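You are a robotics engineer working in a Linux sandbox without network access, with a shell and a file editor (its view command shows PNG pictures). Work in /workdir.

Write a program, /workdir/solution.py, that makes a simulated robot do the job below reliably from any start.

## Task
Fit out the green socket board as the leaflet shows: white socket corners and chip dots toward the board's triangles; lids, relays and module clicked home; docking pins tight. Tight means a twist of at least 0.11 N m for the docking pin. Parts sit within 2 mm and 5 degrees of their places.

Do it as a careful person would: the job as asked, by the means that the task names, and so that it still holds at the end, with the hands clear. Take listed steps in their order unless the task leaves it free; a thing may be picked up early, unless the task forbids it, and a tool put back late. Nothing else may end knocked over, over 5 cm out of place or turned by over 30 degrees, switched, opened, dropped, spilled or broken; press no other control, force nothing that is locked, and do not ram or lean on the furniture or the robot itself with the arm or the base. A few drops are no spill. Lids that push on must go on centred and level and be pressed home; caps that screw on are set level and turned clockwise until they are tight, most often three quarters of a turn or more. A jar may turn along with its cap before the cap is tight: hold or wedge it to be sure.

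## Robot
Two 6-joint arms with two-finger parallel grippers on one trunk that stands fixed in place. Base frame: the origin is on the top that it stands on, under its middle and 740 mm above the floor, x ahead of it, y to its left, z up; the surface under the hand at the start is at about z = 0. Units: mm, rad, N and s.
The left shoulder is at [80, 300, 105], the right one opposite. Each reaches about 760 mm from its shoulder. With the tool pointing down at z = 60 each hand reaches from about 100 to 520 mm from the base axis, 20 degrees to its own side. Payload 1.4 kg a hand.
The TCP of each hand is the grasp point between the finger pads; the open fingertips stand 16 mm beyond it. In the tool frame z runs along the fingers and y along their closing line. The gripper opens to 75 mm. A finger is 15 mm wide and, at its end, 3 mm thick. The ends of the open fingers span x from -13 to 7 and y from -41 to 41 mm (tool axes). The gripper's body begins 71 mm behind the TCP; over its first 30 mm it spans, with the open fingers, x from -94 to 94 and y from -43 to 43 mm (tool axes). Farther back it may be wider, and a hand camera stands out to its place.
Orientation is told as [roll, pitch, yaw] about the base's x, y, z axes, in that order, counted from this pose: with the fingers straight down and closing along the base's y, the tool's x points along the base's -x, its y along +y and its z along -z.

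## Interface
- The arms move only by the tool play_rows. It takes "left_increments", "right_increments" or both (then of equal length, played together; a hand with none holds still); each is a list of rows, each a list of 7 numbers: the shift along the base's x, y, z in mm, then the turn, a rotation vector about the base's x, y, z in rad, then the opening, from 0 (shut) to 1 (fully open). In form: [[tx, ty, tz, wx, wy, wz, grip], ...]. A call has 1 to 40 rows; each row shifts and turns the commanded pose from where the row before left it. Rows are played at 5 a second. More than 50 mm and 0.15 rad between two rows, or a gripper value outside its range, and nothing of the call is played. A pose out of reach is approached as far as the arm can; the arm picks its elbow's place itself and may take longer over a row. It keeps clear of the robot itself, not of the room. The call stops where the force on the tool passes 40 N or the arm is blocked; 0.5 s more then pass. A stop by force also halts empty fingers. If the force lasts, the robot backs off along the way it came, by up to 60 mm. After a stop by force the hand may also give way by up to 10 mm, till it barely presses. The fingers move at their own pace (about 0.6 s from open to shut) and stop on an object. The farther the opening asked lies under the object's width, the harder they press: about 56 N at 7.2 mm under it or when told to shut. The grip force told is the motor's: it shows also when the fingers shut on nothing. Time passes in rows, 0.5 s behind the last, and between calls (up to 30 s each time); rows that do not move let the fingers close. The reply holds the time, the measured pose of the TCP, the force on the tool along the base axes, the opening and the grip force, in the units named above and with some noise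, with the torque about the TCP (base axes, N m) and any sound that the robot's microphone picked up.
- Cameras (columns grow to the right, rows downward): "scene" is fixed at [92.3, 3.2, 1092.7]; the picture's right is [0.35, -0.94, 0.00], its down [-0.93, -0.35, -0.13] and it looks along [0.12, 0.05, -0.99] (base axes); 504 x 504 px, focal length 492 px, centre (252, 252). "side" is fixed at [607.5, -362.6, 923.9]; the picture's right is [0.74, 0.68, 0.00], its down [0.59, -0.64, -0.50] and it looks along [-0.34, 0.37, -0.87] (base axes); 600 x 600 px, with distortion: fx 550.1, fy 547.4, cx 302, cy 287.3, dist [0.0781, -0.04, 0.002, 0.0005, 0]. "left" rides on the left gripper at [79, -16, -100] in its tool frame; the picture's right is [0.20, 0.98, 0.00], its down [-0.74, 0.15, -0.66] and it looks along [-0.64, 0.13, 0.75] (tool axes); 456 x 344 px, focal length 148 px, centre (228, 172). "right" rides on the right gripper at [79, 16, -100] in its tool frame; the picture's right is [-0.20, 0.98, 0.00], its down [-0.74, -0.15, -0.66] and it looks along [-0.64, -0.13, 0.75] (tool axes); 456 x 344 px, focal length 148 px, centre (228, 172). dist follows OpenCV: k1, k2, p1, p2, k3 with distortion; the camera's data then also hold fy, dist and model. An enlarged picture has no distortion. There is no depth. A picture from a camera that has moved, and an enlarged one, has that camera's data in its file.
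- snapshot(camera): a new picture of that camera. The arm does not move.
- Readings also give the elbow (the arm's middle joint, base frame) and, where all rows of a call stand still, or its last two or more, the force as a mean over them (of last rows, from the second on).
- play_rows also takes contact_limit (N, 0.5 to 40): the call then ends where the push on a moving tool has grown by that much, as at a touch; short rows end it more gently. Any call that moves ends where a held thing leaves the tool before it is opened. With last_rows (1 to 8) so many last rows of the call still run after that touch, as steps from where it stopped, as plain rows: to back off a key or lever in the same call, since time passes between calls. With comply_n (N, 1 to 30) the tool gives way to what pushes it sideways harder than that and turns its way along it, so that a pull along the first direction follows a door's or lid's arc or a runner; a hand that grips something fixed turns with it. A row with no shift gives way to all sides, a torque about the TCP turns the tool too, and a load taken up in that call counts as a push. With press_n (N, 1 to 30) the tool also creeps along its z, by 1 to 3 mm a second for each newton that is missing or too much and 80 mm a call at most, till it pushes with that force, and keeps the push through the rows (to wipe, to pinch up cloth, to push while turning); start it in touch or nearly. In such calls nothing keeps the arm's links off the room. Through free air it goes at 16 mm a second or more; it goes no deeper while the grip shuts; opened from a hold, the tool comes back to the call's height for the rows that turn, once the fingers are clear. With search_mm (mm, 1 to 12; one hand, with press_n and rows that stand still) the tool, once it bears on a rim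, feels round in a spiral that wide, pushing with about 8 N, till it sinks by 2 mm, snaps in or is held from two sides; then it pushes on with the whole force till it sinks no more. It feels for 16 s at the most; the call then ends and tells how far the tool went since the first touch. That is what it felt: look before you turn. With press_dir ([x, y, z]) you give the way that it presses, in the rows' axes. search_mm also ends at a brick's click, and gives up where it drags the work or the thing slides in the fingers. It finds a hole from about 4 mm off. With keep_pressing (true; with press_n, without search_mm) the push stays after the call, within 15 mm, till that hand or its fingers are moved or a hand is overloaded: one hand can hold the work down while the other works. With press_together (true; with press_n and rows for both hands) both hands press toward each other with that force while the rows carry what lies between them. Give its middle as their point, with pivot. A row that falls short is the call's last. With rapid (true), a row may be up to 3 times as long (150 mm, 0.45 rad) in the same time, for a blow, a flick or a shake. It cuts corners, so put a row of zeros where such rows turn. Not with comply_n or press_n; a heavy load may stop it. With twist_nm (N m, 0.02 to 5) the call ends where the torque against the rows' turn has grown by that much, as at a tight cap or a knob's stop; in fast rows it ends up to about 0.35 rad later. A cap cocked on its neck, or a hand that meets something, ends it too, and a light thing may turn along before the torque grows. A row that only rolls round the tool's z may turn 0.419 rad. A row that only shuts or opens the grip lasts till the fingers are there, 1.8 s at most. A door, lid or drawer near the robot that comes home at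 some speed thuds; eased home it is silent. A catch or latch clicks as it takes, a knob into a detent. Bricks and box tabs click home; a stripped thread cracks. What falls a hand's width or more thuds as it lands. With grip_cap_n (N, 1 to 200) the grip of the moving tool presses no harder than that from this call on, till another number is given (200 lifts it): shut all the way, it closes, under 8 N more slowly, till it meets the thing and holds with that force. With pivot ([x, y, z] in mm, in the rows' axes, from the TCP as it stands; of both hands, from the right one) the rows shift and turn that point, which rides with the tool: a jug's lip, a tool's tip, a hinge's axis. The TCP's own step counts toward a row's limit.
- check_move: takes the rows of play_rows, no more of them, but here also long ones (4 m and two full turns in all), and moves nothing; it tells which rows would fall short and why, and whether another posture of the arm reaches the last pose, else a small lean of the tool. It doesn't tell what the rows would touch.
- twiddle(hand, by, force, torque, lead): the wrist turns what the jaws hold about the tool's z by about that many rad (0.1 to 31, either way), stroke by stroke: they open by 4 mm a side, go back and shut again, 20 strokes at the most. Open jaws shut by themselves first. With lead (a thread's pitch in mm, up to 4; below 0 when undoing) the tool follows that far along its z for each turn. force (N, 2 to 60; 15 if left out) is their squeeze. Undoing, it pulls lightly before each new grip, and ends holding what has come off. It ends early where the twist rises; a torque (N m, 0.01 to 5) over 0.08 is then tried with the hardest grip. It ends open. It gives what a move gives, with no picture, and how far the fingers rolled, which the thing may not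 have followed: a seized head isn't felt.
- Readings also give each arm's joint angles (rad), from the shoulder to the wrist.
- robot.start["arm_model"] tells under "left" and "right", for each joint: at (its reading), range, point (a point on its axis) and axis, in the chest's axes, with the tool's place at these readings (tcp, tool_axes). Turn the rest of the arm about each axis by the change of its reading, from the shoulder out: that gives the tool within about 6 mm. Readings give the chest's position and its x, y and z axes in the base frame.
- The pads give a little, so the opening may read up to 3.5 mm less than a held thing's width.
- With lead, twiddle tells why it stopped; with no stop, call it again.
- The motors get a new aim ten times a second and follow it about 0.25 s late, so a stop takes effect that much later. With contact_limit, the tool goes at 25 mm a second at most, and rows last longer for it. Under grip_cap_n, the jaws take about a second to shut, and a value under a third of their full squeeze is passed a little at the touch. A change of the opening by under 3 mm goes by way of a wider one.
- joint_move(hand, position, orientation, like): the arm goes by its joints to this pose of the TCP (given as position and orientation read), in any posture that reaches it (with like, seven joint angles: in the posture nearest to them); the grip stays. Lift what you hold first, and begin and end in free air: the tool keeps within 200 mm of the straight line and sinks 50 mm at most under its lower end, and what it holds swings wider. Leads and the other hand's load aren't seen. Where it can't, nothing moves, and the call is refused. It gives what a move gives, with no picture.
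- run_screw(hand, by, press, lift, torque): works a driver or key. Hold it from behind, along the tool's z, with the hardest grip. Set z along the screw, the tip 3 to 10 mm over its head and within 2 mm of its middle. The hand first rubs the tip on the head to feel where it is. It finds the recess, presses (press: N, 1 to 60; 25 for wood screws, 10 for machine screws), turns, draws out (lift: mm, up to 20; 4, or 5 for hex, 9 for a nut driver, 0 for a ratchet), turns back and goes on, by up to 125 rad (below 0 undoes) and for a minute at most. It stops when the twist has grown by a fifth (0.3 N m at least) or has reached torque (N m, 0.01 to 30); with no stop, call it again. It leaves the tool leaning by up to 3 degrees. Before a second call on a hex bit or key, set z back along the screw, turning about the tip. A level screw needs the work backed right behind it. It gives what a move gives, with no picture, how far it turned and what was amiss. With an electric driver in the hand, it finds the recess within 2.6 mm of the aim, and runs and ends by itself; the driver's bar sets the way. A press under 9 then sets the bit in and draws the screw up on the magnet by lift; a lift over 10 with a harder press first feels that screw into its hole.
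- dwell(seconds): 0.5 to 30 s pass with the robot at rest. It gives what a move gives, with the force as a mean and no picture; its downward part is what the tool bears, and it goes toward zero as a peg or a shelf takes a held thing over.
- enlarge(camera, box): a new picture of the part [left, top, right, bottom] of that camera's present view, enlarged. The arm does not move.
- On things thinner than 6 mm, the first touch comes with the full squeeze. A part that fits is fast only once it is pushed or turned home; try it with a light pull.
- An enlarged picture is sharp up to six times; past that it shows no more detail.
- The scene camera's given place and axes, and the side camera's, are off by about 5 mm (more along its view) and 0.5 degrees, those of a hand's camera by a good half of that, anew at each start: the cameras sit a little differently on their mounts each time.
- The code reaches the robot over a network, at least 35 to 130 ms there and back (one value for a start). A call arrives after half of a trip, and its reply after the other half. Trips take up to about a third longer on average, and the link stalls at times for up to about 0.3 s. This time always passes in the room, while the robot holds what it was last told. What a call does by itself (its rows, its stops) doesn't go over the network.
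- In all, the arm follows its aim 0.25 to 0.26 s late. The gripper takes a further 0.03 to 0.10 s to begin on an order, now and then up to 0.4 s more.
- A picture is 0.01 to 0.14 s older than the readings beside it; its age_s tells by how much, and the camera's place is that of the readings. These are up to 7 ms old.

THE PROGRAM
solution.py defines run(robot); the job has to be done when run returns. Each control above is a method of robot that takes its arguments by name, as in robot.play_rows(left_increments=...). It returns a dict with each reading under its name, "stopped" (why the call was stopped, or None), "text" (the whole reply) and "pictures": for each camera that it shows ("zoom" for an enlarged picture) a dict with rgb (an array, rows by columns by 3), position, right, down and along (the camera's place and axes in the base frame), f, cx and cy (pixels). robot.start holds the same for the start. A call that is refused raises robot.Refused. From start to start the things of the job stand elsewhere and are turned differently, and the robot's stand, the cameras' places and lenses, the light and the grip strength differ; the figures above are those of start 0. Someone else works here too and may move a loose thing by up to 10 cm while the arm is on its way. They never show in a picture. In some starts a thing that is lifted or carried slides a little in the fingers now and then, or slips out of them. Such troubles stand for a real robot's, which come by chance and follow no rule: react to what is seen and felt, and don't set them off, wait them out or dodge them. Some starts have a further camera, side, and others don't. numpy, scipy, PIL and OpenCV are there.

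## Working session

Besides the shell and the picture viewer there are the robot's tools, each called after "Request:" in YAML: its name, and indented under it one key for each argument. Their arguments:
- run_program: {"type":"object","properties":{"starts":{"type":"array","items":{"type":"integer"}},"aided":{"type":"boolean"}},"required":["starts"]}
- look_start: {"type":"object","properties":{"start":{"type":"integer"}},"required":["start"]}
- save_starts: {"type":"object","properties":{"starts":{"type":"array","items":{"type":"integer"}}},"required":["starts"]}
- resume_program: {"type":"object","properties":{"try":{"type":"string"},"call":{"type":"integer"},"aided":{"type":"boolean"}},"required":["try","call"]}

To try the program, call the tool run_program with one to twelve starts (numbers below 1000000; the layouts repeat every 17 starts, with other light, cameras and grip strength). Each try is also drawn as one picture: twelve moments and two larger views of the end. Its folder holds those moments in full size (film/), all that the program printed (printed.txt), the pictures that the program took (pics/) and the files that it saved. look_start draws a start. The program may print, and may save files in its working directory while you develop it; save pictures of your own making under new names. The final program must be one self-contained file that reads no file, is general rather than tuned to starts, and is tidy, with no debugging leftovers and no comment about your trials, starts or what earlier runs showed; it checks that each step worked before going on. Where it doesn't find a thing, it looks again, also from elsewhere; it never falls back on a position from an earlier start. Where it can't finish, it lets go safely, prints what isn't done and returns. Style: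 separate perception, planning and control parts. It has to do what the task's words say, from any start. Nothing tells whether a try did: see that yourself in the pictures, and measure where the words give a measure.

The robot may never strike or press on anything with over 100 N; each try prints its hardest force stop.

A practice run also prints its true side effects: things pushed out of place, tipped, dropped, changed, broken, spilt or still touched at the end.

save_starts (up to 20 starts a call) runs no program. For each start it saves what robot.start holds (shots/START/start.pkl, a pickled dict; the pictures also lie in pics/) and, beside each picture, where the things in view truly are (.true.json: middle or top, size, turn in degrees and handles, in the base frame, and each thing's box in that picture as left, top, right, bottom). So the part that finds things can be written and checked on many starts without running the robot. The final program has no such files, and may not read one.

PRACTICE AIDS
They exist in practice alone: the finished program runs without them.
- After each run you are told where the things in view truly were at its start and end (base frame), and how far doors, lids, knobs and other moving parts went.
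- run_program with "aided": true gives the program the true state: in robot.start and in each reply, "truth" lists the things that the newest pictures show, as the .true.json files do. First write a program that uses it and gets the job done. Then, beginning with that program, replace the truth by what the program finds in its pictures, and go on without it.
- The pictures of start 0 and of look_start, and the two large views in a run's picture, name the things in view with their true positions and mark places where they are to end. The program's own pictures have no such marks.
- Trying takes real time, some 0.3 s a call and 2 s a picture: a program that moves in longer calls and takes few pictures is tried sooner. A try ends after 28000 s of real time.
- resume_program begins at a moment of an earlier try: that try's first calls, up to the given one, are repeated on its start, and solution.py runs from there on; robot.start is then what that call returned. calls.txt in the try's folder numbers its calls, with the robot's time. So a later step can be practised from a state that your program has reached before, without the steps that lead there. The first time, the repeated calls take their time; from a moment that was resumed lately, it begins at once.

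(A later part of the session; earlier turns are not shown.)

```bash
cd /workdir && cat src/70_arm.py src/72_hands.py src/78_screwing.py
```

```text
# ======================================================================
# Control: one arm
# ======================================================================

FULL_OPENING = 75.0
TRAVEL_STEP = 42.0, 0.135


class Setback(Exception):
    """A step did not work out; the job looks again and goes on."""


class Link:
    """The robot's controls, with the newest readings kept at hand."""

    def __init__(self, robot):
        self.robot, self.readings = robot, robot.start
        self.clicks = 0     # how many have been heard

    def call(self, control, **arguments):
        try:
            reply = getattr(self.robot, control)(**arguments)
        except self.robot.Refused as refusal:
            raise Setback(f"{control} was refused: {refusal}") from refusal
        if "left_position" in reply:
            self.readings = reply
        self.clicks += any(sound in str(reply.get("heard")) for sound in ("snap", "click"))
        return reply

    def enlarge(self, camera, box):
        return self.call("enlarge", camera=camera, box=[float(edge) for edge in box])["pictures"]["zoom"]


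class Arm:
    """Moves and senses one hand. All poses here are true ones: the arm's model turns them into readings."""

    def __init__(self, link, side):
        self.link, self.side = link, side
        self.model = ArmModel(link.robot.start, side)
        self.opening = FULL_OPENING     # as last ordered
        self.trail = []                 # the joint waypoints of its last route
        self.part = None                # what it holds,
        self.hold = None                # that part's pose in the tool's frame,
        self.grip_width = None          # its width between the fingers,
        self.range_error = 0.0          # and how much farther from the camera it looks than it is

    def reading(self, name):
        return self.link.readings[f"{self.side}_{name}"]

    @property
    def joints(self):
        joints = self.model.nominal.solve(tool_reading(self.link.readings, self.side))
        return np.array(self.reading("joint angles"))[Kinematics.MOVING] if joints is None else joints

    @property
    def pose(self):
        return self.model.actual.chain(self.joints)[0]

    @property
    def width(self):
        return self.reading("width")

    @property
    def load(self):
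        """How hard the hand is pushed up."""
        return self.reading("contact_force")[2]

    @property
    def grasp(self):
        return Grasp(inverse(self.hold), self.grip_width)

    @property
    def held_pose(self):
        return self.pose @ self.hold

    @property
    def still_row(self):
        return [0.0] * 6 + [self.opening / FULL_OPENING]

    def rows(self, steps):
        tools = [self.model.nominal.chain(joints)[0] for joints in [self.joints, *steps]]
        return [[*map(float, np.concatenate(difference(a, b))), self.opening / FULL_OPENING] for a, b in zip(tools, tools[1:])]

    def play(self, rows, may_stop=False, **options):
        """Play rows; tells whether they ran to their end."""
        for first in range(0, len(rows), 40):
            stopped = self.link.call("play_rows", **{f"{self.side}_increments": rows[first:first + 40]}, **options)["stopped"]
            if self.part is not None and self.width < self.grip_width - 4.5:
                lost, self.part = self.part, None
                raise Setback(f"the {lost.kind.name} slipped out of the {self.side} hand")
            if stopped and not may_stop:
                raise Setback(f"the {self.side} arm was stopped: {stopped}")
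            if stopped:
                return False
        return True

    def follow(self, route):
        self.trail = route
        self.play(self.rows(joint_steps(self.model.nominal, route, *TRAVEL_STEP)))

    def visit(self, tools, **options):
        """Move through poses, one to a row."""
        steps = [self.model.actual.solve(tool) for tool in tools]
        if any(joints is None for joints in steps):
            raise Setback(f"the {self.side} arm cannot reach")
        return self.play(self.rows(steps), **options)

    def line(self, goal, step=12.0, **options):
        """Move straight to a pose, by `step` mm a row."""
        start = self.pose
        distance, angle = gap(start, goal)
        count = max(1, math.ceil(distance / step), math.ceil(angle / 0.06))
        return self.visit([between(start, goal, (k + 1) / count) for k in range(count)], **options)

    def nudge(self, offset, step=3.0, **options):
        """Shift the commanded pose, whether or not the hand is free to follow."""
        return self.line(shifted(self.pose, offset), step, **options)

    def settle(self, goal, within=1.0, tries=3):
        """Correct for the give of the joints until the hand stands at a pose. The wrist sticks in turns of a degree."""
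        for _ in range(tries):
            shift, spin = difference(self.pose, goal)
            if np.linalg.norm(spin) > 1.5 * DEG:
                self.line(goal)
            elif np.linalg.norm(shift) > within:
                self.nudge(shift)

    def pushing_down(self, force):
        """The options with which rows are played while the hand pushes straight down with a force."""
        lower = self.model.actual.solve(shifted(self.pose, -EZ))
        return {"may_stop": True, "press_n": force, "press_dir": list(-EZ) if lower is None else self.rows([lower])[0][:3]}

    def press(self, force, **options):
        """Push straight down with a force, then ease off."""
        self.stand(8, **self.pushing_down(force), **options)
        self.ease()

    def ease(self):
        """Lift the commanded pose until the hand barely bears on anything."""
        for _ in range(3):
            if self.load > 7:
                self.nudge(EZ * self.load / 4, may_stop=True)

    def stand(self, rows=1, **options):
        return self.play([self.still_row] * rows, **options)

    def set_opening(self, opening, **options):
        self.opening = float(np.clip(opening, 0, FULL_OPENING))
        return self.stand(**options)

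    def take(self, part, place, width):
        """Shut the fingers on a part at this pose; tells whether they hold it."""
        self.set_opening(0)
        if not -3.6 < self.width - width < 2.5:
            return False
        self.part, self.hold, self.grip_width = part, squared(part.kind, inverse(self.pose) @ place), width
        self.range_error = part.kind.range_error
        return True

    def let_go(self, opening):
        part, self.part = self.part, None
        self.set_opening(opening, may_stop=True)
        return part

    def look(self, middle, radius):
        """An enlarged picture from the hand's camera of a ball, with the camera's pose."""
        camera, wide = self.pose @ self.model.mount, self.model.wide
        local = transform(inverse(camera), middle)
        size = np.array([wide.width, wide.height])
        half = size / 2 * np.clip(2 * radius * wide.focal[0] / max(local[2], 1) / wide.height, 1 / 6, 1)
        centre = np.clip(wide.project(local) + 0.5, half, size - half)
        return View(self.link.enlarge(self.side, [*(centre - half), *(centre + half)])), camera

    @property
    def sight(self):
        """The direction from the camera to the held part."""
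        return unit(transform(self.held_pose, self.part.kind.middle) - (self.pose @ self.model.mount)[:3, 3])

    def correct_height(self, excess):
        """A touch has shown that the held part looks too high by this much: put that down to its range."""
        sight, usual = self.sight, self.part.kind.range_error
        error = np.clip(self.range_error + excess / min(sight[2], -0.5), usual - 3, usual + 3)
        self.hold = inverse(self.pose) @ shifted(self.held_pose, sight * (self.range_error - error))
        self.range_error = error

    def update_hold(self, view, camera, screens, known=True):
        """Fit the held part in a close-up; returns the pose in which it appears."""
        kind, error = self.part.kind, self.sight * self.range_error
        fit = track_held(kind, self.hold, shifted(self.pose, error), view, camera, [self.fingers(), *screens], known)
        if fit.support < 0.33:
            raise Setback(f"the {kind.name} does not sit between the fingers as it should")
        self.hold = inverse(self.pose) @ shifted(fit.pose, -error)
        return fit.pose

    def check_hold(self, known=True):
        view, camera = self.look(transform(self.held_pose, self.part.kind.middle), self.part.kind.radius + 12)
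        self.update_hold(view, camera, [], known)

    def fingers(self, grow=1.0):
        """The fingers, as a screen for fits."""
        return finger_shape(round(self.width * 2) / 2), self.pose, grow


# ======================================================================
# Control: both arms over the bench
# ======================================================================

class Hands:
    """Moves either arm through free air, clear of the things on the bench and of the other arm."""

    LEEWAY = 3.0    # how much nearer to the robot's body than planned a hand may get

    def __init__(self, link, bench):
        self.link, self.bench = link, bench
        self.arms = {side: Arm(link, side) for side in OTHER}
        self.models = {side: arm.model for side, arm in self.arms.items()}
        self.answers = {}   # what the robot has said of poses near its body

    def other(self, arm):
        return self.arms[OTHER[arm.side]]

    def mover(self, arm, bodies=None):
        other = self.other(arm)
        bodies = self.bench.bodies() if bodies is None else bodies
        if other.part is not None:
            bodies = bodies + [(solid, other.held_pose, 1.0) for solid in other.part.kind.hull]
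        load = None if arm.part is None else transform(arm.hold, arm.part.kind.points)
        opening = max(arm.opening, arm.width)
        return Mover(arm.model, Clutter(bodies + arm_bodies(other.model, other.joints, other.width)), opening, load)

    def rows_together(self, steps):
        """Rows that take the hands through these joint angles and end together."""
        rows = {side: self.arms[side].rows(joints) for side, joints in steps.items()}
        count = max(map(len, rows.values()))
        return {f"{side}_increments": [self.arms[side].still_row] * (count - len(rows[side])) + rows[side] for side in rows}

    def _passes(self, routes):
        """Whether the robot's own guard against meeting itself lets the hands take these routes."""
        steps = {side: joint_steps(self.models[side].nominal, route, 110.0, 0.45) for side, route in routes.items()}
        try:
            reply = self.link.call("check_move", **self.rows_together(steps))
        except Setback:
            return True
        return not any(f"{side} hand would fall short" in reply for side in routes)

    def allows(self, tools, opening=None):
        """Whether the robot lets the hands come down through these poses. It is asked only where they are near its body.

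        It judges by how wide the fingers are open at the time, so empty ones are first set to the opening in question.
        """
        offsets = {side: [from_body(self.models, tool[:3, 3]) for tool in poses] for side, poses in tools.items()}
        if len(tools) == 1 and np.linalg.norm(list(offsets.values()), axis=2).min() > GUARDED:
            return True
        routes = {}
        for side, poses in tools.items():
            arm = self.arms[side]
            stops = gateway(arm.model, poses[0]), *poses, shifted(poses[-1], -self.LEEWAY * unit(offsets[side][-1]))
            routes[side] = [arm.joints] + [joints for joints in map(arm.model.actual.solve, stops) if joints is not None]
        stance = np.round(np.ravel([arm.joints for arm in self.arms.values()]) / 0.1)
        question = *routes, opening, *stance, *np.round(np.concatenate([route[1:] for route in routes.values()]).ravel(), 2)
        if question not in self.answers:
            for arm in map(self.arms.get, tools):
                if arm.part is None and opening not in (None, arm.opening):
                    arm.set_opening(opening)
            self.answers[question] = self._passes(routes)
        return self.answers[question]

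    def travel(self, arm, goal, bodies=None):
        """Move a hand to a pose. Where no way leads on from where it is, it first goes back the way that it came."""
        mover = self.mover(arm, bodies)
        for lead in ([arm.joints], [arm.joints, *reversed(arm.trail)]):
            route = mover.route(lead[-1], goal, lambda route: self._passes({arm.side: lead + route}))
            if route is not None:
                return arm.follow(lead + route)
        raise Setback(f"the {arm.side} arm finds no free way")

    def park(self, arm):
        goal = rest_pose(arm.model)
        distance, angle = gap(arm.pose, goal)
        if distance > 30 or angle > 0.2:
            self.travel(arm, goal)

    def swing(self, *stance):
        """Swing both hands, high over the table, to a heading and a radius; without them, to rest."""
        goals = {side: rest_pose(arm.model, *stance) for side, arm in self.arms.items()}
        if all(gap(arm.pose, goals[side])[0] < 35 for side, arm in self.arms.items()):
            return
        steps = {side: joint_steps(arm.model.nominal, [arm.joints, arm.model.actual.solve(goals[side])], *TRAVEL_STEP)
                 for side, arm in self.arms.items()}
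        reply = self.link.call("play_rows", **self.rows_together(steps))
        if reply["stopped"]:
            raise Setback(f"the arms were stopped on their way: {reply['stopped']}")


class Calibration:
    """Finds how an arm truly stands, from its camera's views of its own fingers and of the board."""

    VIEWS = [(0, 22, 0, 290), (-75, 0, 0, 230), (-40, 30, -25, 260), (0, -10, 0, 230), (40, 30, 25, 260), (75, 0, 0, 230)]

    def __init__(self, hands, arm):
        self.hands, self.arm, self.model, self.board = hands, arm, arm.model, hands.bench.board
        self.middle = transform(self.board, EZ * PCB_TOP)
        self.bodies = [(box(900, 400, 0, 500, 0, 370), self.board, 0.0), (box(2000, 2000, 0, 55), np.eye(4), 0.0),
                       (octagon(110, 0, 1200), np.eye(4), 0.0)]

    def sight_fingers(self):
        arm = self.arm
        view, camera = arm.look(transform(arm.pose, [-10, 0, -5]), 52)
        fit = search_shape(arm.fingers()[0], arm.pose, spread(3, 0.3 * DEG), view, camera, 8)
        if fit.support > 0.3:
            self.model.finger_sight = transform(inverse(camera) @ fit.pose, PAD)
            self.model.calibrate()

    def viewpoint(self, roll, tilt, bank, distance):
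        heading = math.atan2(*(self.middle[:2] - self.model.base)[::-1])
        axes = Rotation.from_euler("ZYX", [heading, -tilt * DEG, bank * DEG]).as_matrix() @ rotation(EZ * roll * DEG) @ TOOL_DOWN
        sight = unit(self.model.mount[:3, 2] + EZ * 1.1) * distance + self.model.mount[:3, 3]
        return self.hands.mover(self.arm, self.bodies).leaned(pose(self.middle - axes @ sight, axes), self.middle, room=12)

    def sight_board(self):
        rough = not self.model.board_sights
        view, camera = self.arm.look(self.middle, 135 if rough else 100)
        yaws = np.array([-7, -3.5, 0, 3.5, 7] if rough else [-3, 0, 3]) * DEG
        fit = search_shape(BOARD_SHAPE, self.board, spread(20, 5 * DEG), view, camera, 60 if rough else 25,
                           [self.arm.fingers()], yaws, 3 if rough else 2)
        if fit.support > 0.4:
            self.model.board_sights.append((self.arm.joints, inverse(camera) @ fit.pose, self.board))
            self.model.calibrate()

    def run(self):
        self.sight_fingers()
        for view in self.VIEWS:
            goal = self.viewpoint(*view)
            if goal is not None:
                self.hands.travel(self.arm, goal, self.bodies)
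                self.arm.stand()
                self.sight_board()
        self.hands.travel(self.arm, rest_pose(self.model), self.bodies)


class Screwing:
    """Turns a docking pin that stands in its bush down its thread until it is tight."""

    GRIP, TWIST = 35.0, 0.22    # N and N m: the fingers slip at well over this twist, and well under what strips the thread
    OPENING, STEP, PITCH = 32.0, 0.13, 1.0
    STROKES = 30
    RETREAT = EZ * 62           # from the grip to over the pin's tip

    def __init__(self, hands, seat):
        self.hands, self.bench, self.close_ups = hands, hands.bench, CloseUps(hands.bench)
        self.seat, self.place = seat, self.bench.board @ seat.place
        self.clutter = Clutter(self.bench.bodies([seat.part]))

    def _arc(self, arm, tool, axis, direction, margin=0.1):
        """The poses through which the tool can turn about the pin, with the joints this far from their limits."""
        mover, poses = Mover(arm.model, self.clutter, self.OPENING), []
        for angle in np.arange(1, 48) * self.STEP * direction:
            turned = pose(axis) @ turn(EZ, angle) @ pose(-axis) @ tool
            if not mover.fits(turned, -1.0) or arm.model.actual.margin(turned) < margin:
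                break
            poses.append(turned)
        return poses

    @staticmethod
    def _drawable(arm, arc, retreat):
        """An arc, as far as the hand can draw back from its poses by this offset."""
        return list(itertools.takewhile(lambda tool: arm.model.actual.margin(shifted(tool, retreat)) > Mover.JOINT_MARGIN, arc))

    @staticmethod
    def _grip_pose(goal, height, yaw):
        """The upright tool round the collar of a pin that stands this high over its seat."""
        return pose(goal[:3, 3] + EZ * (height + PIN.floor + 0.5 + TIP), rotation(EZ * yaw) @ TOOL_DOWN)

    def _approach(self):
        """Bring the arm that has the longest strokes to just over the pin; returns that arm."""
        options = [(self._drawable(arm, self._arc(arm, self._grip_pose(self.place, 0, yaw), self.place[:3, 3], -1, 0.14), self.RETREAT), arm)
                   for arm in self.hands.arms.values() for yaw in np.arange(12) * 30 * DEG]
        arc, arm = max(options, key=lambda option: len(option[0]) + 6 * (gap(option[1].pose, self.place)[0] < 120))
        if len(arc) < 3:
            raise Setback(f"no hand can turn the {self.seat.name}")
        self.hands.park(self.hands.other(arm))
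        arm.opening = self.OPENING
        self.hands.travel(arm, shifted(arc[len(arc) // 2], self.RETREAT))
        arm.stand()
        return arm

    def stroke(self, arm, tool, axis, retreat=(0, 0, 0)):
        """Turn clockwise as far as the hand can go; tells the angle, and whether the twist stopped it."""
        arc = self._drawable(arm, self._arc(arm, tool, axis, -1), retreat)
        sinking = np.linspace(0.6, 0.6 + len(arc) * self.STEP * self.PITCH / (2 * math.pi), len(arc))
        before = arm.pose
        free = not arc or arm.visit([shifted(turned, -EZ * z) for turned, z in zip(arc, sinking)], may_stop=True, twist_nm=self.TWIST)
        return -yaw_of(arm.pose @ inverse(before)) % (2 * math.pi), not free

    def _sight(self, arm, height):
        """The seat's true pose, and how high over it the pin stands."""
        view, camera = arm.look(self.place[:3, 3] + EZ * 25, 50)
        fix = self.close_ups.board(arm, view, camera, [(PIN.screen, shifted(self.place, EZ * height), 2.0)], 4)
        goal = fix @ self.place
        fit = search_shape(PIN.shape, shifted(goal, EZ * height), spread([0.4, 0.4, 2], [3 * DEG, 3 * DEG, 0.1 * DEG]),
                           view, camera, 5, [arm.fingers(), (BOARD_SHAPE, fix @ self.bench.board, -0.3)])
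        if fit.support < 0.4 or fit.pose[2, 2] < math.cos(8 * DEG):
            self.seat.reopen()
            raise Setback(f"the {self.seat.name} does not stand in its bush")
        return goal, float(np.clip(fit.pose[2, 3] - goal[2, 3], 0, PIN.plug))

    def _tighten(self, arm):
        height, stops = PIN_ENTRY, 0
        for _ in range(self.STROKES):
            goal, height = self._sight(arm, height)
            if stops >= 2 and height < 1.2:
                return
            tool = self._grip_pose(goal, height, yaw_of(pose(axes=arm.pose[:3, :3] @ TOOL_DOWN)))
            arc = [tool] + self._arc(arm, tool, goal[:3, 3], 1)
            arm.line(tool, 5)
            arm.visit(arc)
            arm.settle(arc[-1])
            arm.set_opening(0, grip_cap_n=self.GRIP)
            if abs(arm.width - 19) > 2.5:
                raise Setback(f"the {arm.side} hand did not get hold of the {self.seat.name}")
            angle, stopped = self.stroke(arm, arc[-1], goal[:3, 3])
            stops = stops + 1 if stopped and (not stops or angle < 1.6) else int(stopped)
            arm.set_opening(self.OPENING, may_stop=True)
        raise Setback(f"the {self.seat.name} is not yet tight")

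    def run(self):
        arm = self._approach()
        try:
            self._tighten(arm)
            self.seat.finished = True
        finally:
            arm.set_opening(self.OPENING, may_stop=True, grip_cap_n=200)
            arm.nudge(EZ * max(0, 100 - arm.pose[2, 3]), 10)
```

```bash
cd /workdir && cat src/10_geometry.py src/20_camera.py src/25_shapes.py src/30_fit.py
```

```text
# ======================================================================
# Geometry: poses are 4 x 4 matrices, lengths are mm, angles are rad
# ======================================================================

EX, EY, EZ = np.eye(3)
DEG = math.pi / 180
TOOL_DOWN = np.diag([-1.0, 1.0, -1.0])


def rotation(vector):
    return cv2.Rodrigues(np.asarray(vector, float))[0]


def rotation_vector(matrix):
    return Rotation.from_matrix(matrix[:3, :3]).as_rotvec()


def pose(position=(0, 0, 0), axes=None):
    result = np.eye(4)
    result[:3, 3] = position
    if axes is not None:
        result[:3, :3] = axes
    return result


def turn(axis, angle):
    return pose(axes=rotation(np.asarray(axis, float) * angle))


def flat_pose(x, y, z, yaw):
    return pose((x, y, z), rotation(EZ * yaw))


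def inverse(frame):
    return pose(-frame[:3, :3].T @ frame[:3, 3], frame[:3, :3].T)


def transform(frame, points):
    return np.asarray(points, float) @ frame[:3, :3].T + frame[:3, 3]


def shifted(frame, offset):
    return pose(frame[:3, 3] + offset, frame[:3, :3])


def yaw_of(frame):
    return math.atan2(frame[1, 0] - frame[0, 1], frame[0, 0] + frame[1, 1])


def unit(vector):
    vector = np.asarray(vector, float)
    return vector / np.maximum(np.linalg.norm(vector, axis=-1, keepdims=True), 1e-12)


def nearest_axis(direction):
    """The axis, with its sign, that is nearest to a direction."""
    number = np.abs(direction).argmax()
    return tuple(int(x) for x in np.eye(3)[number] * np.sign(direction[number]))


def wrap(angle, period=2 * math.pi):
    return (angle + period / 2) % period - period / 2


def difference(start, goal):
    """The shift and the rotation vector, in the common frame, from one pose to another."""
    return goal[:3, 3] - start[:3, 3], rotation_vector(goal[:3, :3] @ start[:3, :3].T)


def gap(start, goal):
    shift, spin = difference(start, goal)
    return np.linalg.norm(shift), np.linalg.norm(spin)


def between(start, goal, share):
    shift, spin = difference(start, goal)
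    return pose(start[:3, 3] + share * shift, rotation(share * spin) @ start[:3, :3])


class Kinematics:
    """One arm: a turning base, three parallel joints, a sideways joint and a roll."""

    MOVING = [0, 1, 3, 4, 5, 6]

    def __init__(self, model, chest):
        self.at = np.array(model["at"])[self.MOVING]
        self.limits = np.array(model["range"])[self.MOVING]
        self.points = transform(chest, np.array(model["point"])[self.MOVING])
        self.axes = unit(np.array(model["axis"])[self.MOVING] @ chest[:3, :3].T)
        self.tool = chest @ pose(model["tcp"], Rotation.from_matrix(np.array(model["tool_axes"]).T).as_matrix())
        self.stand = np.eye(4)
        base, shoulder, elbow, wrist, _, roll = self.points
        self.base = base[:2]
        self.forward = unit(np.cross(self.axes[1], EZ))
        self.centre = roll + self.axes[5] * ((self.points[4] - roll) @ self.axes[5])
        self.centre_in_tool = transform(inverse(self.tool), self.centre)
        self.shoulder, self.upper, self.fore, self.hand = (
            complex(v @ self.forward, v[2]) for v in
            (shoulder - np.append(self.base, 0), elbow - shoulder, wrist - elbow, self.centre - wrist))

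    def chain(self, joints):
        """The tool's pose, and a point on each joint's axis with that axis, at these joint angles."""
        frame, points, axes = self.stand, [], []
        for point, axis, angle in zip(self.points, self.axes, joints - self.at):
            points.append(transform(frame, point))
            axes.append(frame[:3, :3] @ axis)
            spin = rotation(axis * angle)
            frame = frame @ pose(point - spin @ point, spin)
        return frame @ self.tool, np.array(points), np.array(axes)

    def solve(self, tool):
        """The joint angles for a tool pose, with the elbow up; None where the arm is too short."""
        tool = inverse(self.stand) @ tool
        centre = transform(tool, self.centre_in_tool)
        offset = centre[:2] - self.base
        heading = wrap(math.atan2(offset[1], offset[0]) - math.atan2(self.forward[1], self.forward[0]))
        change = rotation(-EZ * heading) @ tool[:3, :3] @ self.tool[:3, :3].T
        frame = np.column_stack([self.forward, self.axes[1], EZ])
        roll_axis = frame.T @ change @ self.axes[5]
        rest = frame.T @ self.axes[5]
        sign = math.copysign(1, rest[2])
        pitch = math.atan2(sign * roll_axis[0], sign * roll_axis[2]) - math.atan2(sign * rest[0], sign * rest[2])
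        side = (math.asin(rest[1]) - math.asin(np.clip(roll_axis[1], -1, 1))) * sign * (self.axes[4] @ self.forward)
        left = rotation(-self.axes[4] * side) @ rotation(-self.axes[1] * pitch) @ change
        across = unit(np.cross(self.axes[5], self.forward))
        roll = math.atan2(np.cross(across, left @ across) @ self.axes[5], across @ left @ across)
        wrist = complex(np.hypot(*offset), centre[2]) - self.hand * np.exp(-1j * pitch) - self.shoulder
        cosine = (abs(wrist) ** 2 + abs(self.upper) ** 2 - abs(self.fore) ** 2) / (2 * abs(wrist) * abs(self.upper))
        if abs(cosine) >= 1:
            return None
        upper = wrist / abs(wrist) * abs(self.upper) * np.exp(1j * math.acos(cosine))
        lift, bend = -np.angle(upper / self.upper), -np.angle((wrist - upper) / self.fore)
        return self.at + np.array([heading * self.axes[0][2], lift, bend - lift, pitch - bend, side, roll])

    def margin(self, tool):
        """How far (rad) the joint nearest to its end stays from it; below zero out of reach."""
        joints = self.solve(tool)
        if joints is None:
            return -1.0
        room = np.minimum(joints - self.limits[:, 0], self.limits[:, 1] - joints)
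        room[2] = min(room[2], (joints[2] - 0.45) / 2)
        return room.min()


# ======================================================================
# Perception: pictures
# ======================================================================

class View:
    """A picture with the camera's model. `frame` is the camera's pose as the robot reads it."""

    BORDER = 84

    def __init__(self, picture):
        self.rgb = np.ascontiguousarray(picture["rgb"], np.uint8)
        self.height, self.width = self.rgb.shape[:2]
        axes = np.column_stack([picture["right"], picture["down"], picture["along"]])
        self.frame = pose(picture["position"], Rotation.from_matrix(axes).as_matrix())
        self.focal = np.array([picture["f"], picture.get("fy", picture["f"])], float)
        self.centre = np.array([picture["cx"], picture["cy"]], float) - 0.5
        self.distortion = np.array(picture["dist"], float) if picture.get("dist") is not None else None

    def reduced(self, factor):
        """The same view with fewer pixels."""
        return View({"rgb": cv2.resize(self.rgb, None, fx=factor, fy=factor, interpolation=cv2.INTER_AREA),
                     "position": self.frame[:3, 3], **dict(zip(("right", "down", "along"), self.frame[:3, :3].T)),
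                     "f": self.focal[0] * factor, "fy": self.focal[1] * factor,
                     **dict(zip(("cx", "cy"), (self.centre + 0.5) * factor))})

    def project(self, points):
        """Pixels of points that are given in the camera's frame."""
        points = np.asarray(points, float)
        flat = points[..., :2] / np.maximum(points[..., 2:], 1e-3)
        if self.distortion is not None:
            k1, k2, p1, p2, k3 = self.distortion
            x, y = flat[..., 0], flat[..., 1]
            r2 = np.minimum(x * x + y * y, 1.5)
            gain = 1 + r2 * (k1 + r2 * (k2 + r2 * k3))
            flat = np.stack([x * gain + 2 * p1 * x * y + p2 * (r2 + 2 * x * x),
                             y * gain + 2 * p2 * x * y + p1 * (r2 + 2 * y * y)], -1)
        return flat * self.focal + self.centre

    def rays(self, pixels):
        """Directions, in the camera's frame, of the pixels of an undistorted picture."""
        flat = (np.asarray(pixels, float) - self.centre) / self.focal
        return np.concatenate([flat, np.ones_like(flat[..., :1])], -1)

    def contains(self, pixels, border=0):
        return ((pixels[..., 0] >= border) & (pixels[..., 0] <= self.width - 1 - border)
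                & (pixels[..., 1] >= border) & (pixels[..., 1] <= self.height - 1 - border))

    @cached_property
    def smooth(self):
        """The colours, lightly blurred, on a scale that gives dark things more contrast."""
        return cv2.GaussianBlur(np.sqrt(self.rgb.astype(np.float32) + 12) * 20, (0, 0), 0.6)

    @cached_property
    def faint(self):
        """The slope at which an edge starts to stand out of the picture's grain."""
        slope = np.linalg.norm(self.smooth[:, 2:] - self.smooth[:, :-2], axis=2) / 2
        return 1.5 + 1.5 * float(np.percentile(slope, 35))

    @cached_property
    def edge_fields(self):
        """Half-size maps of edge strength by direction, with a border: 16 that rise in brightness, then 8 of either sign."""
        small = cv2.resize(self.smooth, None, fx=0.5, fy=0.5, interpolation=cv2.INTER_AREA)
        across, down = (cv2.Sobel(small, cv2.CV_32F, *order) / 8 for order in ((1, 0), (0, 1)))
        whole = (across * across + down * down).sum(2)
        signed, either = [None] * 16, []
        for sector in range(8):
            slope = across * math.cos(sector * math.pi / 8) + down * math.sin(sector * math.pi / 8)
            power = (slope * slope).sum(2)
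            strength = (power / (whole + 1e-3)) ** 4 * power / (power + 4 * self.faint ** 2)
            rising = slope.sum(2) > 0
            signed[sector], signed[sector + 8] = strength * rising, strength * ~rising
            either.append(strength)
        return [np.pad(cv2.GaussianBlur(layer, (0, 0), 0.8) * 255, self.BORDER, constant_values=13).astype(np.uint8)
                for layer in signed + either]


# ======================================================================
# Perception: shapes made of convex solids, and the edges that they show
# ======================================================================

def rectangle(width, depth, x=0.0, y=0.0, radius=0.0):
    """Corners of a rectangle, anticlockwise; `radius` rounds them."""
    angles = np.linspace(0, math.pi / 2, 5) if radius else [0]
    return np.array([(x + sx * (width / 2 - radius) + radius * math.cos(a + k * math.pi / 2),
                      y + sy * (depth / 2 - radius) + radius * math.sin(a + k * math.pi / 2))
                     for k, (sx, sy) in enumerate([(1, 1), (-1, 1), (-1, -1), (1, -1)]) for a in angles])


def circle(diameter, x=0.0, y=0.0, count=24):
    angles = np.arange(count) * 2 * math.pi / count
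    radius = diameter / (1 + math.cos(math.pi / count))
    return np.column_stack([x + radius * np.cos(angles), y + radius * np.sin(angles)])


def at_height(outline, z):
    return np.column_stack([outline, np.full(len(outline), float(z))])


class Solid:
    """A convex body, skinned over rings of equally many corners."""

    def __init__(self, paint, *rings):
        self.paint = paint
        rings = np.array(rings, float)
        levels, count = rings.shape[:2]
        self.corners = rings.reshape(-1, 3)
        index = np.arange(levels * count).reshape(levels, count)
        self.faces = [list(index[0]), list(index[-1])] + [
            [index[a, k], index[a, (k + 1) % count], index[a + 1, (k + 1) % count], index[a + 1, k]]
            for a in range(levels - 1) for k in range(count)]
        middle, planes, sides = self.corners.mean(0), [], {}
        for number, face in enumerate(self.faces):
            points = self.corners[face]
            normal = unit(np.cross(points, np.roll(points, -1, 0)).sum(0))
            normal *= np.sign(normal @ (points.mean(0) - middle))
            planes.append(np.append(normal, -(self.corners @ normal).max()))
            for pair in zip(face, face[1:] + face[:1]):
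                sides.setdefault(tuple(sorted(pair)), []).append(number)
        self.planes = np.array(planes)
        self.sides = np.array([[*pair, *faces] for pair, faces in sides.items()])

    def depth(self, points):
        """How far the points lie inside; below zero outside."""
        return -(points @ self.planes[:, :3].T + self.planes[:, 3]).max(-1)

    def hides(self, eye, points, grow):
        """Which points the solid, grown by `grow`, hides from the eye."""
        return rays_meet(self.planes[:, None], eye, points, grow)


def rays_meet(planes, eye, points, grow):
    """Which rays from the eye to the points meet a solid; `planes` holds the faces by rows and the solids by columns."""
    start = planes[..., :3] @ eye + planes[..., 3] - grow
    slope = planes[..., :3] @ (points - eye).T + 1e-9
    crossing = -start[..., None] / slope
    enter = np.where(slope < 0, crossing, 0).max(0)
    leave = np.where(slope > 0, crossing, 1).min(0)
    return (enter < np.minimum(leave, 1)).any(0)


def prism(paint, outline, bottom, top):
    return Solid(paint, at_height(outline, bottom), at_height(outline, top))


def block(paint, width, depth, bottom, top, x=0.0, y=0.0, radius=0.0, bevel=0.0):
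    outline = rectangle(width, depth, x, y, radius)
    if not bevel:
        return prism(paint, outline, bottom, top)
    inner = rectangle(width - 2 * bevel, depth - 2 * bevel, x, y, radius and max(radius - bevel, 0.1))
    return Solid(paint, at_height(inner, bottom), at_height(outline, bottom + bevel),
                 at_height(outline, top - bevel), at_height(inner, top))


def lathe(paint, profile, x=0.0, y=0.0):
    return Solid(paint, *[at_height(circle(diameter, x, y), z) for diameter, z in profile])


@dataclass
class Mark:
    """An outline printed on or cut into a face; `tone` is 1 where it is lighter inside, -1 where darker."""
    corners: np.ndarray
    tone: int
    normal: tuple = (0, 0, 1)


def mark(outline, z, tone):
    return Mark(at_height(outline, z), tone)


class Shape:
    """Solids and marks, with sample points along all edges that can show in a picture."""

    def __init__(self, solids, marks=(), spacing=1.0):
        self.solids = list(solids)
        self.corners = np.concatenate([solid.corners for solid in self.solids])
        self.groups = [np.stack([solid.planes for solid in self.solids if len(solid.planes) == count], 1)
                       for count in {len(solid.planes) for solid in self.solids}]
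        lines = [(solid.corners[i], solid.corners[j], solid.planes[a, :3], solid.planes[b, :3], np.zeros(3), number,
                  a < 2 or solid.planes[a, :3] @ solid.planes[b, :3] < math.cos(50 * DEG))
                 for number, solid in enumerate(self.solids) for i, j, a, b in solid.sides]
        for item in marks:
            normal, middle = np.array(item.normal, float), item.corners.mean(0)
            for start, end in zip(item.corners, np.roll(item.corners, -1, 0)):
                inward = unit(np.cross(normal, end - start))
                light = inward * np.sign(inward @ (middle - start)) * item.tone
                lines.append((start, end, normal, normal, light, -1, True))
        self.lines = [np.array(column) for column in zip(*lines)]
        start, end, first, second, light, owner, sharp = self.lines
        length = np.linalg.norm(end - start, axis=1)
        count = np.maximum(1, np.round(length / spacing)).astype(int)
        line = np.repeat(np.arange(len(count)), count)
        share = np.concatenate([(np.arange(n) + 0.5) / n for n in count])
        points = start[line] + share[:, None] * (end - start)[line]
        keep = self._exposed(points, first[line], second[line], owner[line]) & (length[line] > 1e-6)
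        self.line, self.share, self.points = line[keep], share[keep], points[keep]
        self.first, self.second, self.light, self.owner, self.sharp = (
            column[self.line] for column in (first, second, light, owner, sharp))
        self.tangents = unit(end - start)[self.line]
        self.lengths = (length / count)[self.line]

    def _exposed(self, points, first, second, owner):
        """Leave out edges that are buried, or where two solids of one paint join flush."""
        paints = np.array([solid.paint for solid in self.solids])
        beyond = [points + 0.05 * unit(first - second * (first * second).sum(1, keepdims=True)) - 0.02 * second,
                  points + 0.05 * unit(second - first * (first * second).sum(1, keepdims=True)) - 0.02 * first]
        outside = points + 0.04 * unit(first + second)
        buried, flush = np.zeros(len(points), bool), np.zeros(len(points), bool)
        covered = np.zeros((2, len(points)), bool)
        for number, solid in enumerate(self.solids):
            near = np.flatnonzero((solid.depth(points) > -0.1) & (owner != number) & (owner >= 0))
            inside = np.array([solid.depth(p[near]) > 0 for p in beyond])
            covered[:, near] |= inside
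            buried[near] |= solid.depth(outside[near]) > 0
            flush[near] |= inside.any(0) & (paints[owner[near]] == solid.paint)
        return ~(covered.all(0) | (flush & ~buried))

    def hides(self, eye, points, grow=-0.03):
        return np.any([rays_meet(planes, eye, points, grow) for planes in self.groups], 0)

    def visible(self, eye):
        """Indices of the edge samples that show from an eye, given in the shape's frame."""
        sight = unit(eye - self.points)
        first, second = (sight * self.first).sum(1), (sight * self.second).sum(1)
        outline = first * second < 0
        index = np.flatnonzero(outline | (self.sharp & (first > 0.05) & (second > 0.05)))
        return index[~self.hides(eye, self.points[index])]


# ======================================================================
# Perception: fitting a shape's edges to pictures
# ======================================================================

def spread(shift, spin, axes=np.eye(3)):
    """Covariance of a small motion, from its deviations along and about the given axes."""
    result = np.zeros((6, 6))
    result[:3, :3] = axes @ np.diag(np.broadcast_to(shift, 3) ** 2.0) @ axes.T
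    result[3:, 3:] = axes @ np.diag(np.broadcast_to(spin, 3) ** 2.0) @ axes.T
    return result


def nudged(frame, twist):
    """The pose shifted, and turned about its own origin, along the axes that it is given in."""
    return pose(frame[:3, 3] + twist[:3], rotation(twist[3:]) @ frame[:3, :3])


@dataclass
class Fit:
    pose: np.ndarray
    covariance: np.ndarray
    support: float      # share of the expected edge length that the pictures confirm
    length: float       # expected edge length, in pixels

    @property
    def evidence(self):
        """What speaks for this fit against others in the same picture."""
        return (self.support - 0.35) * self.length


def best_supported(fits, default=None):
    return max(fits, key=lambda fit: fit.support, default=default)


class Outline:
    """The edges that a shape at some pose should show in one view."""

    def __init__(self, view, camera, shape, place, screens):
        self.view, self.camera = view, camera
        index = shape.visible(transform(inverse(place), camera[:3, 3]))
        points = transform(place, shape.points[index])
        local = transform(inverse(camera), points)
        keep = view.contains(view.project(local), 3) & (local[:, 2] > 10)
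        for other, frame, grow in screens:
            back = inverse(frame)
            keep[keep] = ~other.hides(transform(back, camera[:3, 3]), transform(back, points[keep]), grow)
        self.index = index = index[keep]
        self.points, self.tangents, self.light = shape.points[index], shape.tangents[index], shape.light[index]
        self.lengths = shape.lengths[index]
        self.update(place)

    def update(self, place):
        local = inverse(self.camera) @ place
        points = transform(local, self.points)
        self.pixels = self.view.project(points)
        along = (self.view.project(points + 0.1 * self.tangents @ local[:3, :3].T) - self.pixels) * 10
        self.weights = np.minimum(np.linalg.norm(along, axis=1) * self.lengths, 8.0)
        self.normals = unit(along)[:, ::-1] * [1, -1]
        light = self.view.project(points + 0.1 * self.light @ local[:3, :3].T) - self.pixels
        self.tone = np.sign((light * self.normals).sum(1)) * self.light.any(1)
        scaled = self.normals * self.view.focal / points[:, 2:]
        push = np.column_stack([scaled, -(scaled * points[:, :2]).sum(1) / points[:, 2]]) @ self.camera[:3, :3].T
        self.jacobian = np.column_stack([push, np.cross(self.points @ place[:3, :3].T, push)])

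    def profiles(self, reach):
        """Edge strength, from 0 to 1, at whole pixels across each sample; it counts at its peaks alone."""
        steps = np.arange(-reach - 2, reach + 3)
        line = self.pixels[:, None] + steps[None, :, None] * self.normals[:, None]
        along = self.normals[:, None, ::-1] * [1, -1]
        colour = sum(cv2.remap(self.view.smooth, (line + k * along).astype(np.float32), None, cv2.INTER_LINEAR,
                               borderMode=cv2.BORDER_REPLICATE) for k in (-1.2, 0, 1.2)) / 3
        slope = (colour[:, 2:] - colour[:, :-2]) / 2
        size = np.sqrt((slope * slope).sum(2))
        size = np.where(slope.sum(2) * self.tone[:, None] < 0, 0, size)
        before, here, after = size[:, :-2], size[:, 1:-1], size[:, 2:]
        peak = (here > before) & (here >= after)
        where = steps[2:-2] + np.where(peak, 0.5 * (before - after) / np.minimum(before - 2 * here + after, -1e-6), 0)
        strength = here * here / (here * here + self.view.faint ** 2)
        return np.where(peak, strength * (0.6 + 0.4 * here / (here + 4 * self.view.faint)), 0), where


def fit_shape(shape, guess, covariance, sights, screens=(), start=None, widths=(4, 2.5, 1.5, 1.0)):
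    """Refine a pose from edges. `sights` pairs views with their cameras' poses; `screens` may hide edges."""
    place = guess if start is None else start
    prior = np.linalg.inv(covariance)
    information, support, length = prior, 0.0, 0.0
    for width in widths:
        outlines = [Outline(view, camera, shape, place, screens) for view, camera in sights]
        outlines = [outline for outline in outlines if len(outline.index) > 8]
        if not outlines:
            return Fit(guess, covariance, 0.0, 0.0)
        strength, where = (np.concatenate(a) for a in zip(*[o.profiles(int(3 * width)) for o in outlines]))
        jacobian = np.concatenate([outline.jacobian for outline in outlines])
        weights = np.concatenate([outline.weights for outline in outlines])
        length = weights.sum()
        trust = weights / (0.3 * width * width * max(15.0, math.sqrt(length)))
        offset, step = np.concatenate(difference(guess, place)), np.zeros(6)
        for _ in range(6):
            miss = where - (jacobian @ step)[:, None]
            match = strength * np.exp(-0.5 * (miss / width) ** 2)
            best = match.argmax(1)[:, None]
            match, miss = (np.take_along_axis(a, best, 1)[:, 0] for a in (match, miss))
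            weighted = jacobian * (trust * match)[:, None]
            information = prior + weighted.T @ jacobian
            step += np.linalg.solve(information, weighted.T @ miss - prior @ (offset + step))
        place, support = nudged(place, step), (match @ weights) / length
    return Fit(place, np.linalg.inv(information), support, length)


def slide_shape(shape, place, view, camera, reach, screens=(), count=1):
    """Poses, best first, to which the shape can be slid across the picture by up to `reach` mm to meet edges."""
    outline = Outline(view, camera, shape, place, screens)
    if len(outline.index) < 9:
        return []
    middle = transform(inverse(camera), transform(place, outline.points.mean(0)))
    pixel = middle[2] / view.focal[0]
    radius = min(int(reach / pixel / 2) + 1, view.BORDER - 2)
    angle = np.arctan2(outline.normals[:, 1], outline.normals[:, 0]) + (outline.tone < 0) * math.pi
    sector = np.round(angle / (math.pi / 8)).astype(int)
    layer = np.where(outline.tone == 0, 16 + sector % 8, sector % 16)
    column, row = np.round((outline.pixels - 0.5) / 2).astype(int).T + view.BORDER - radius
    total = np.zeros((2 * radius + 1,) * 2, np.float32)
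    stride = max(1, len(layer) // 500)
    for k, v, u, weight in zip(layer[::stride], row[::stride], column[::stride], outline.weights[::stride]):
        total += np.float32(weight) * view.edge_fields[k][v:v + 2 * radius + 1, u:u + 2 * radius + 1]
    total /= 255 * outline.weights[::stride].sum()
    peaks = np.argwhere(total == ndimage.maximum_filter(total, 5))
    peaks = peaks[np.argsort(-total[tuple(peaks.T)])[:count]]
    return [(float(total[v, u]), shifted(place, camera[:3, :2] @ [u - radius, v - radius] * 2 * pixel)) for v, u in peaks]


def search_shape(shape, guess, covariance, view, camera, reach, screens=(), yaws=(0,), tries=2):
    """The best fit within `reach` mm of a guess, tried at these turns about the vertical."""
    starts = [found for yaw in yaws for found in
              slide_shape(shape, nudged(guess, np.array([0, 0, 0, 0, 0, yaw])), view, camera, reach, screens, tries)]
    starts.sort(key=lambda found: -found[0])
    fits = [fit_shape(shape, guess, covariance, [(view, camera)], screens, place, (6, 4, 2.5, 1.5, 1.0)) for _, place in starts[:tries]]
    return best_supported(fits, Fit(guess, covariance, 0.0, 0.0))
```

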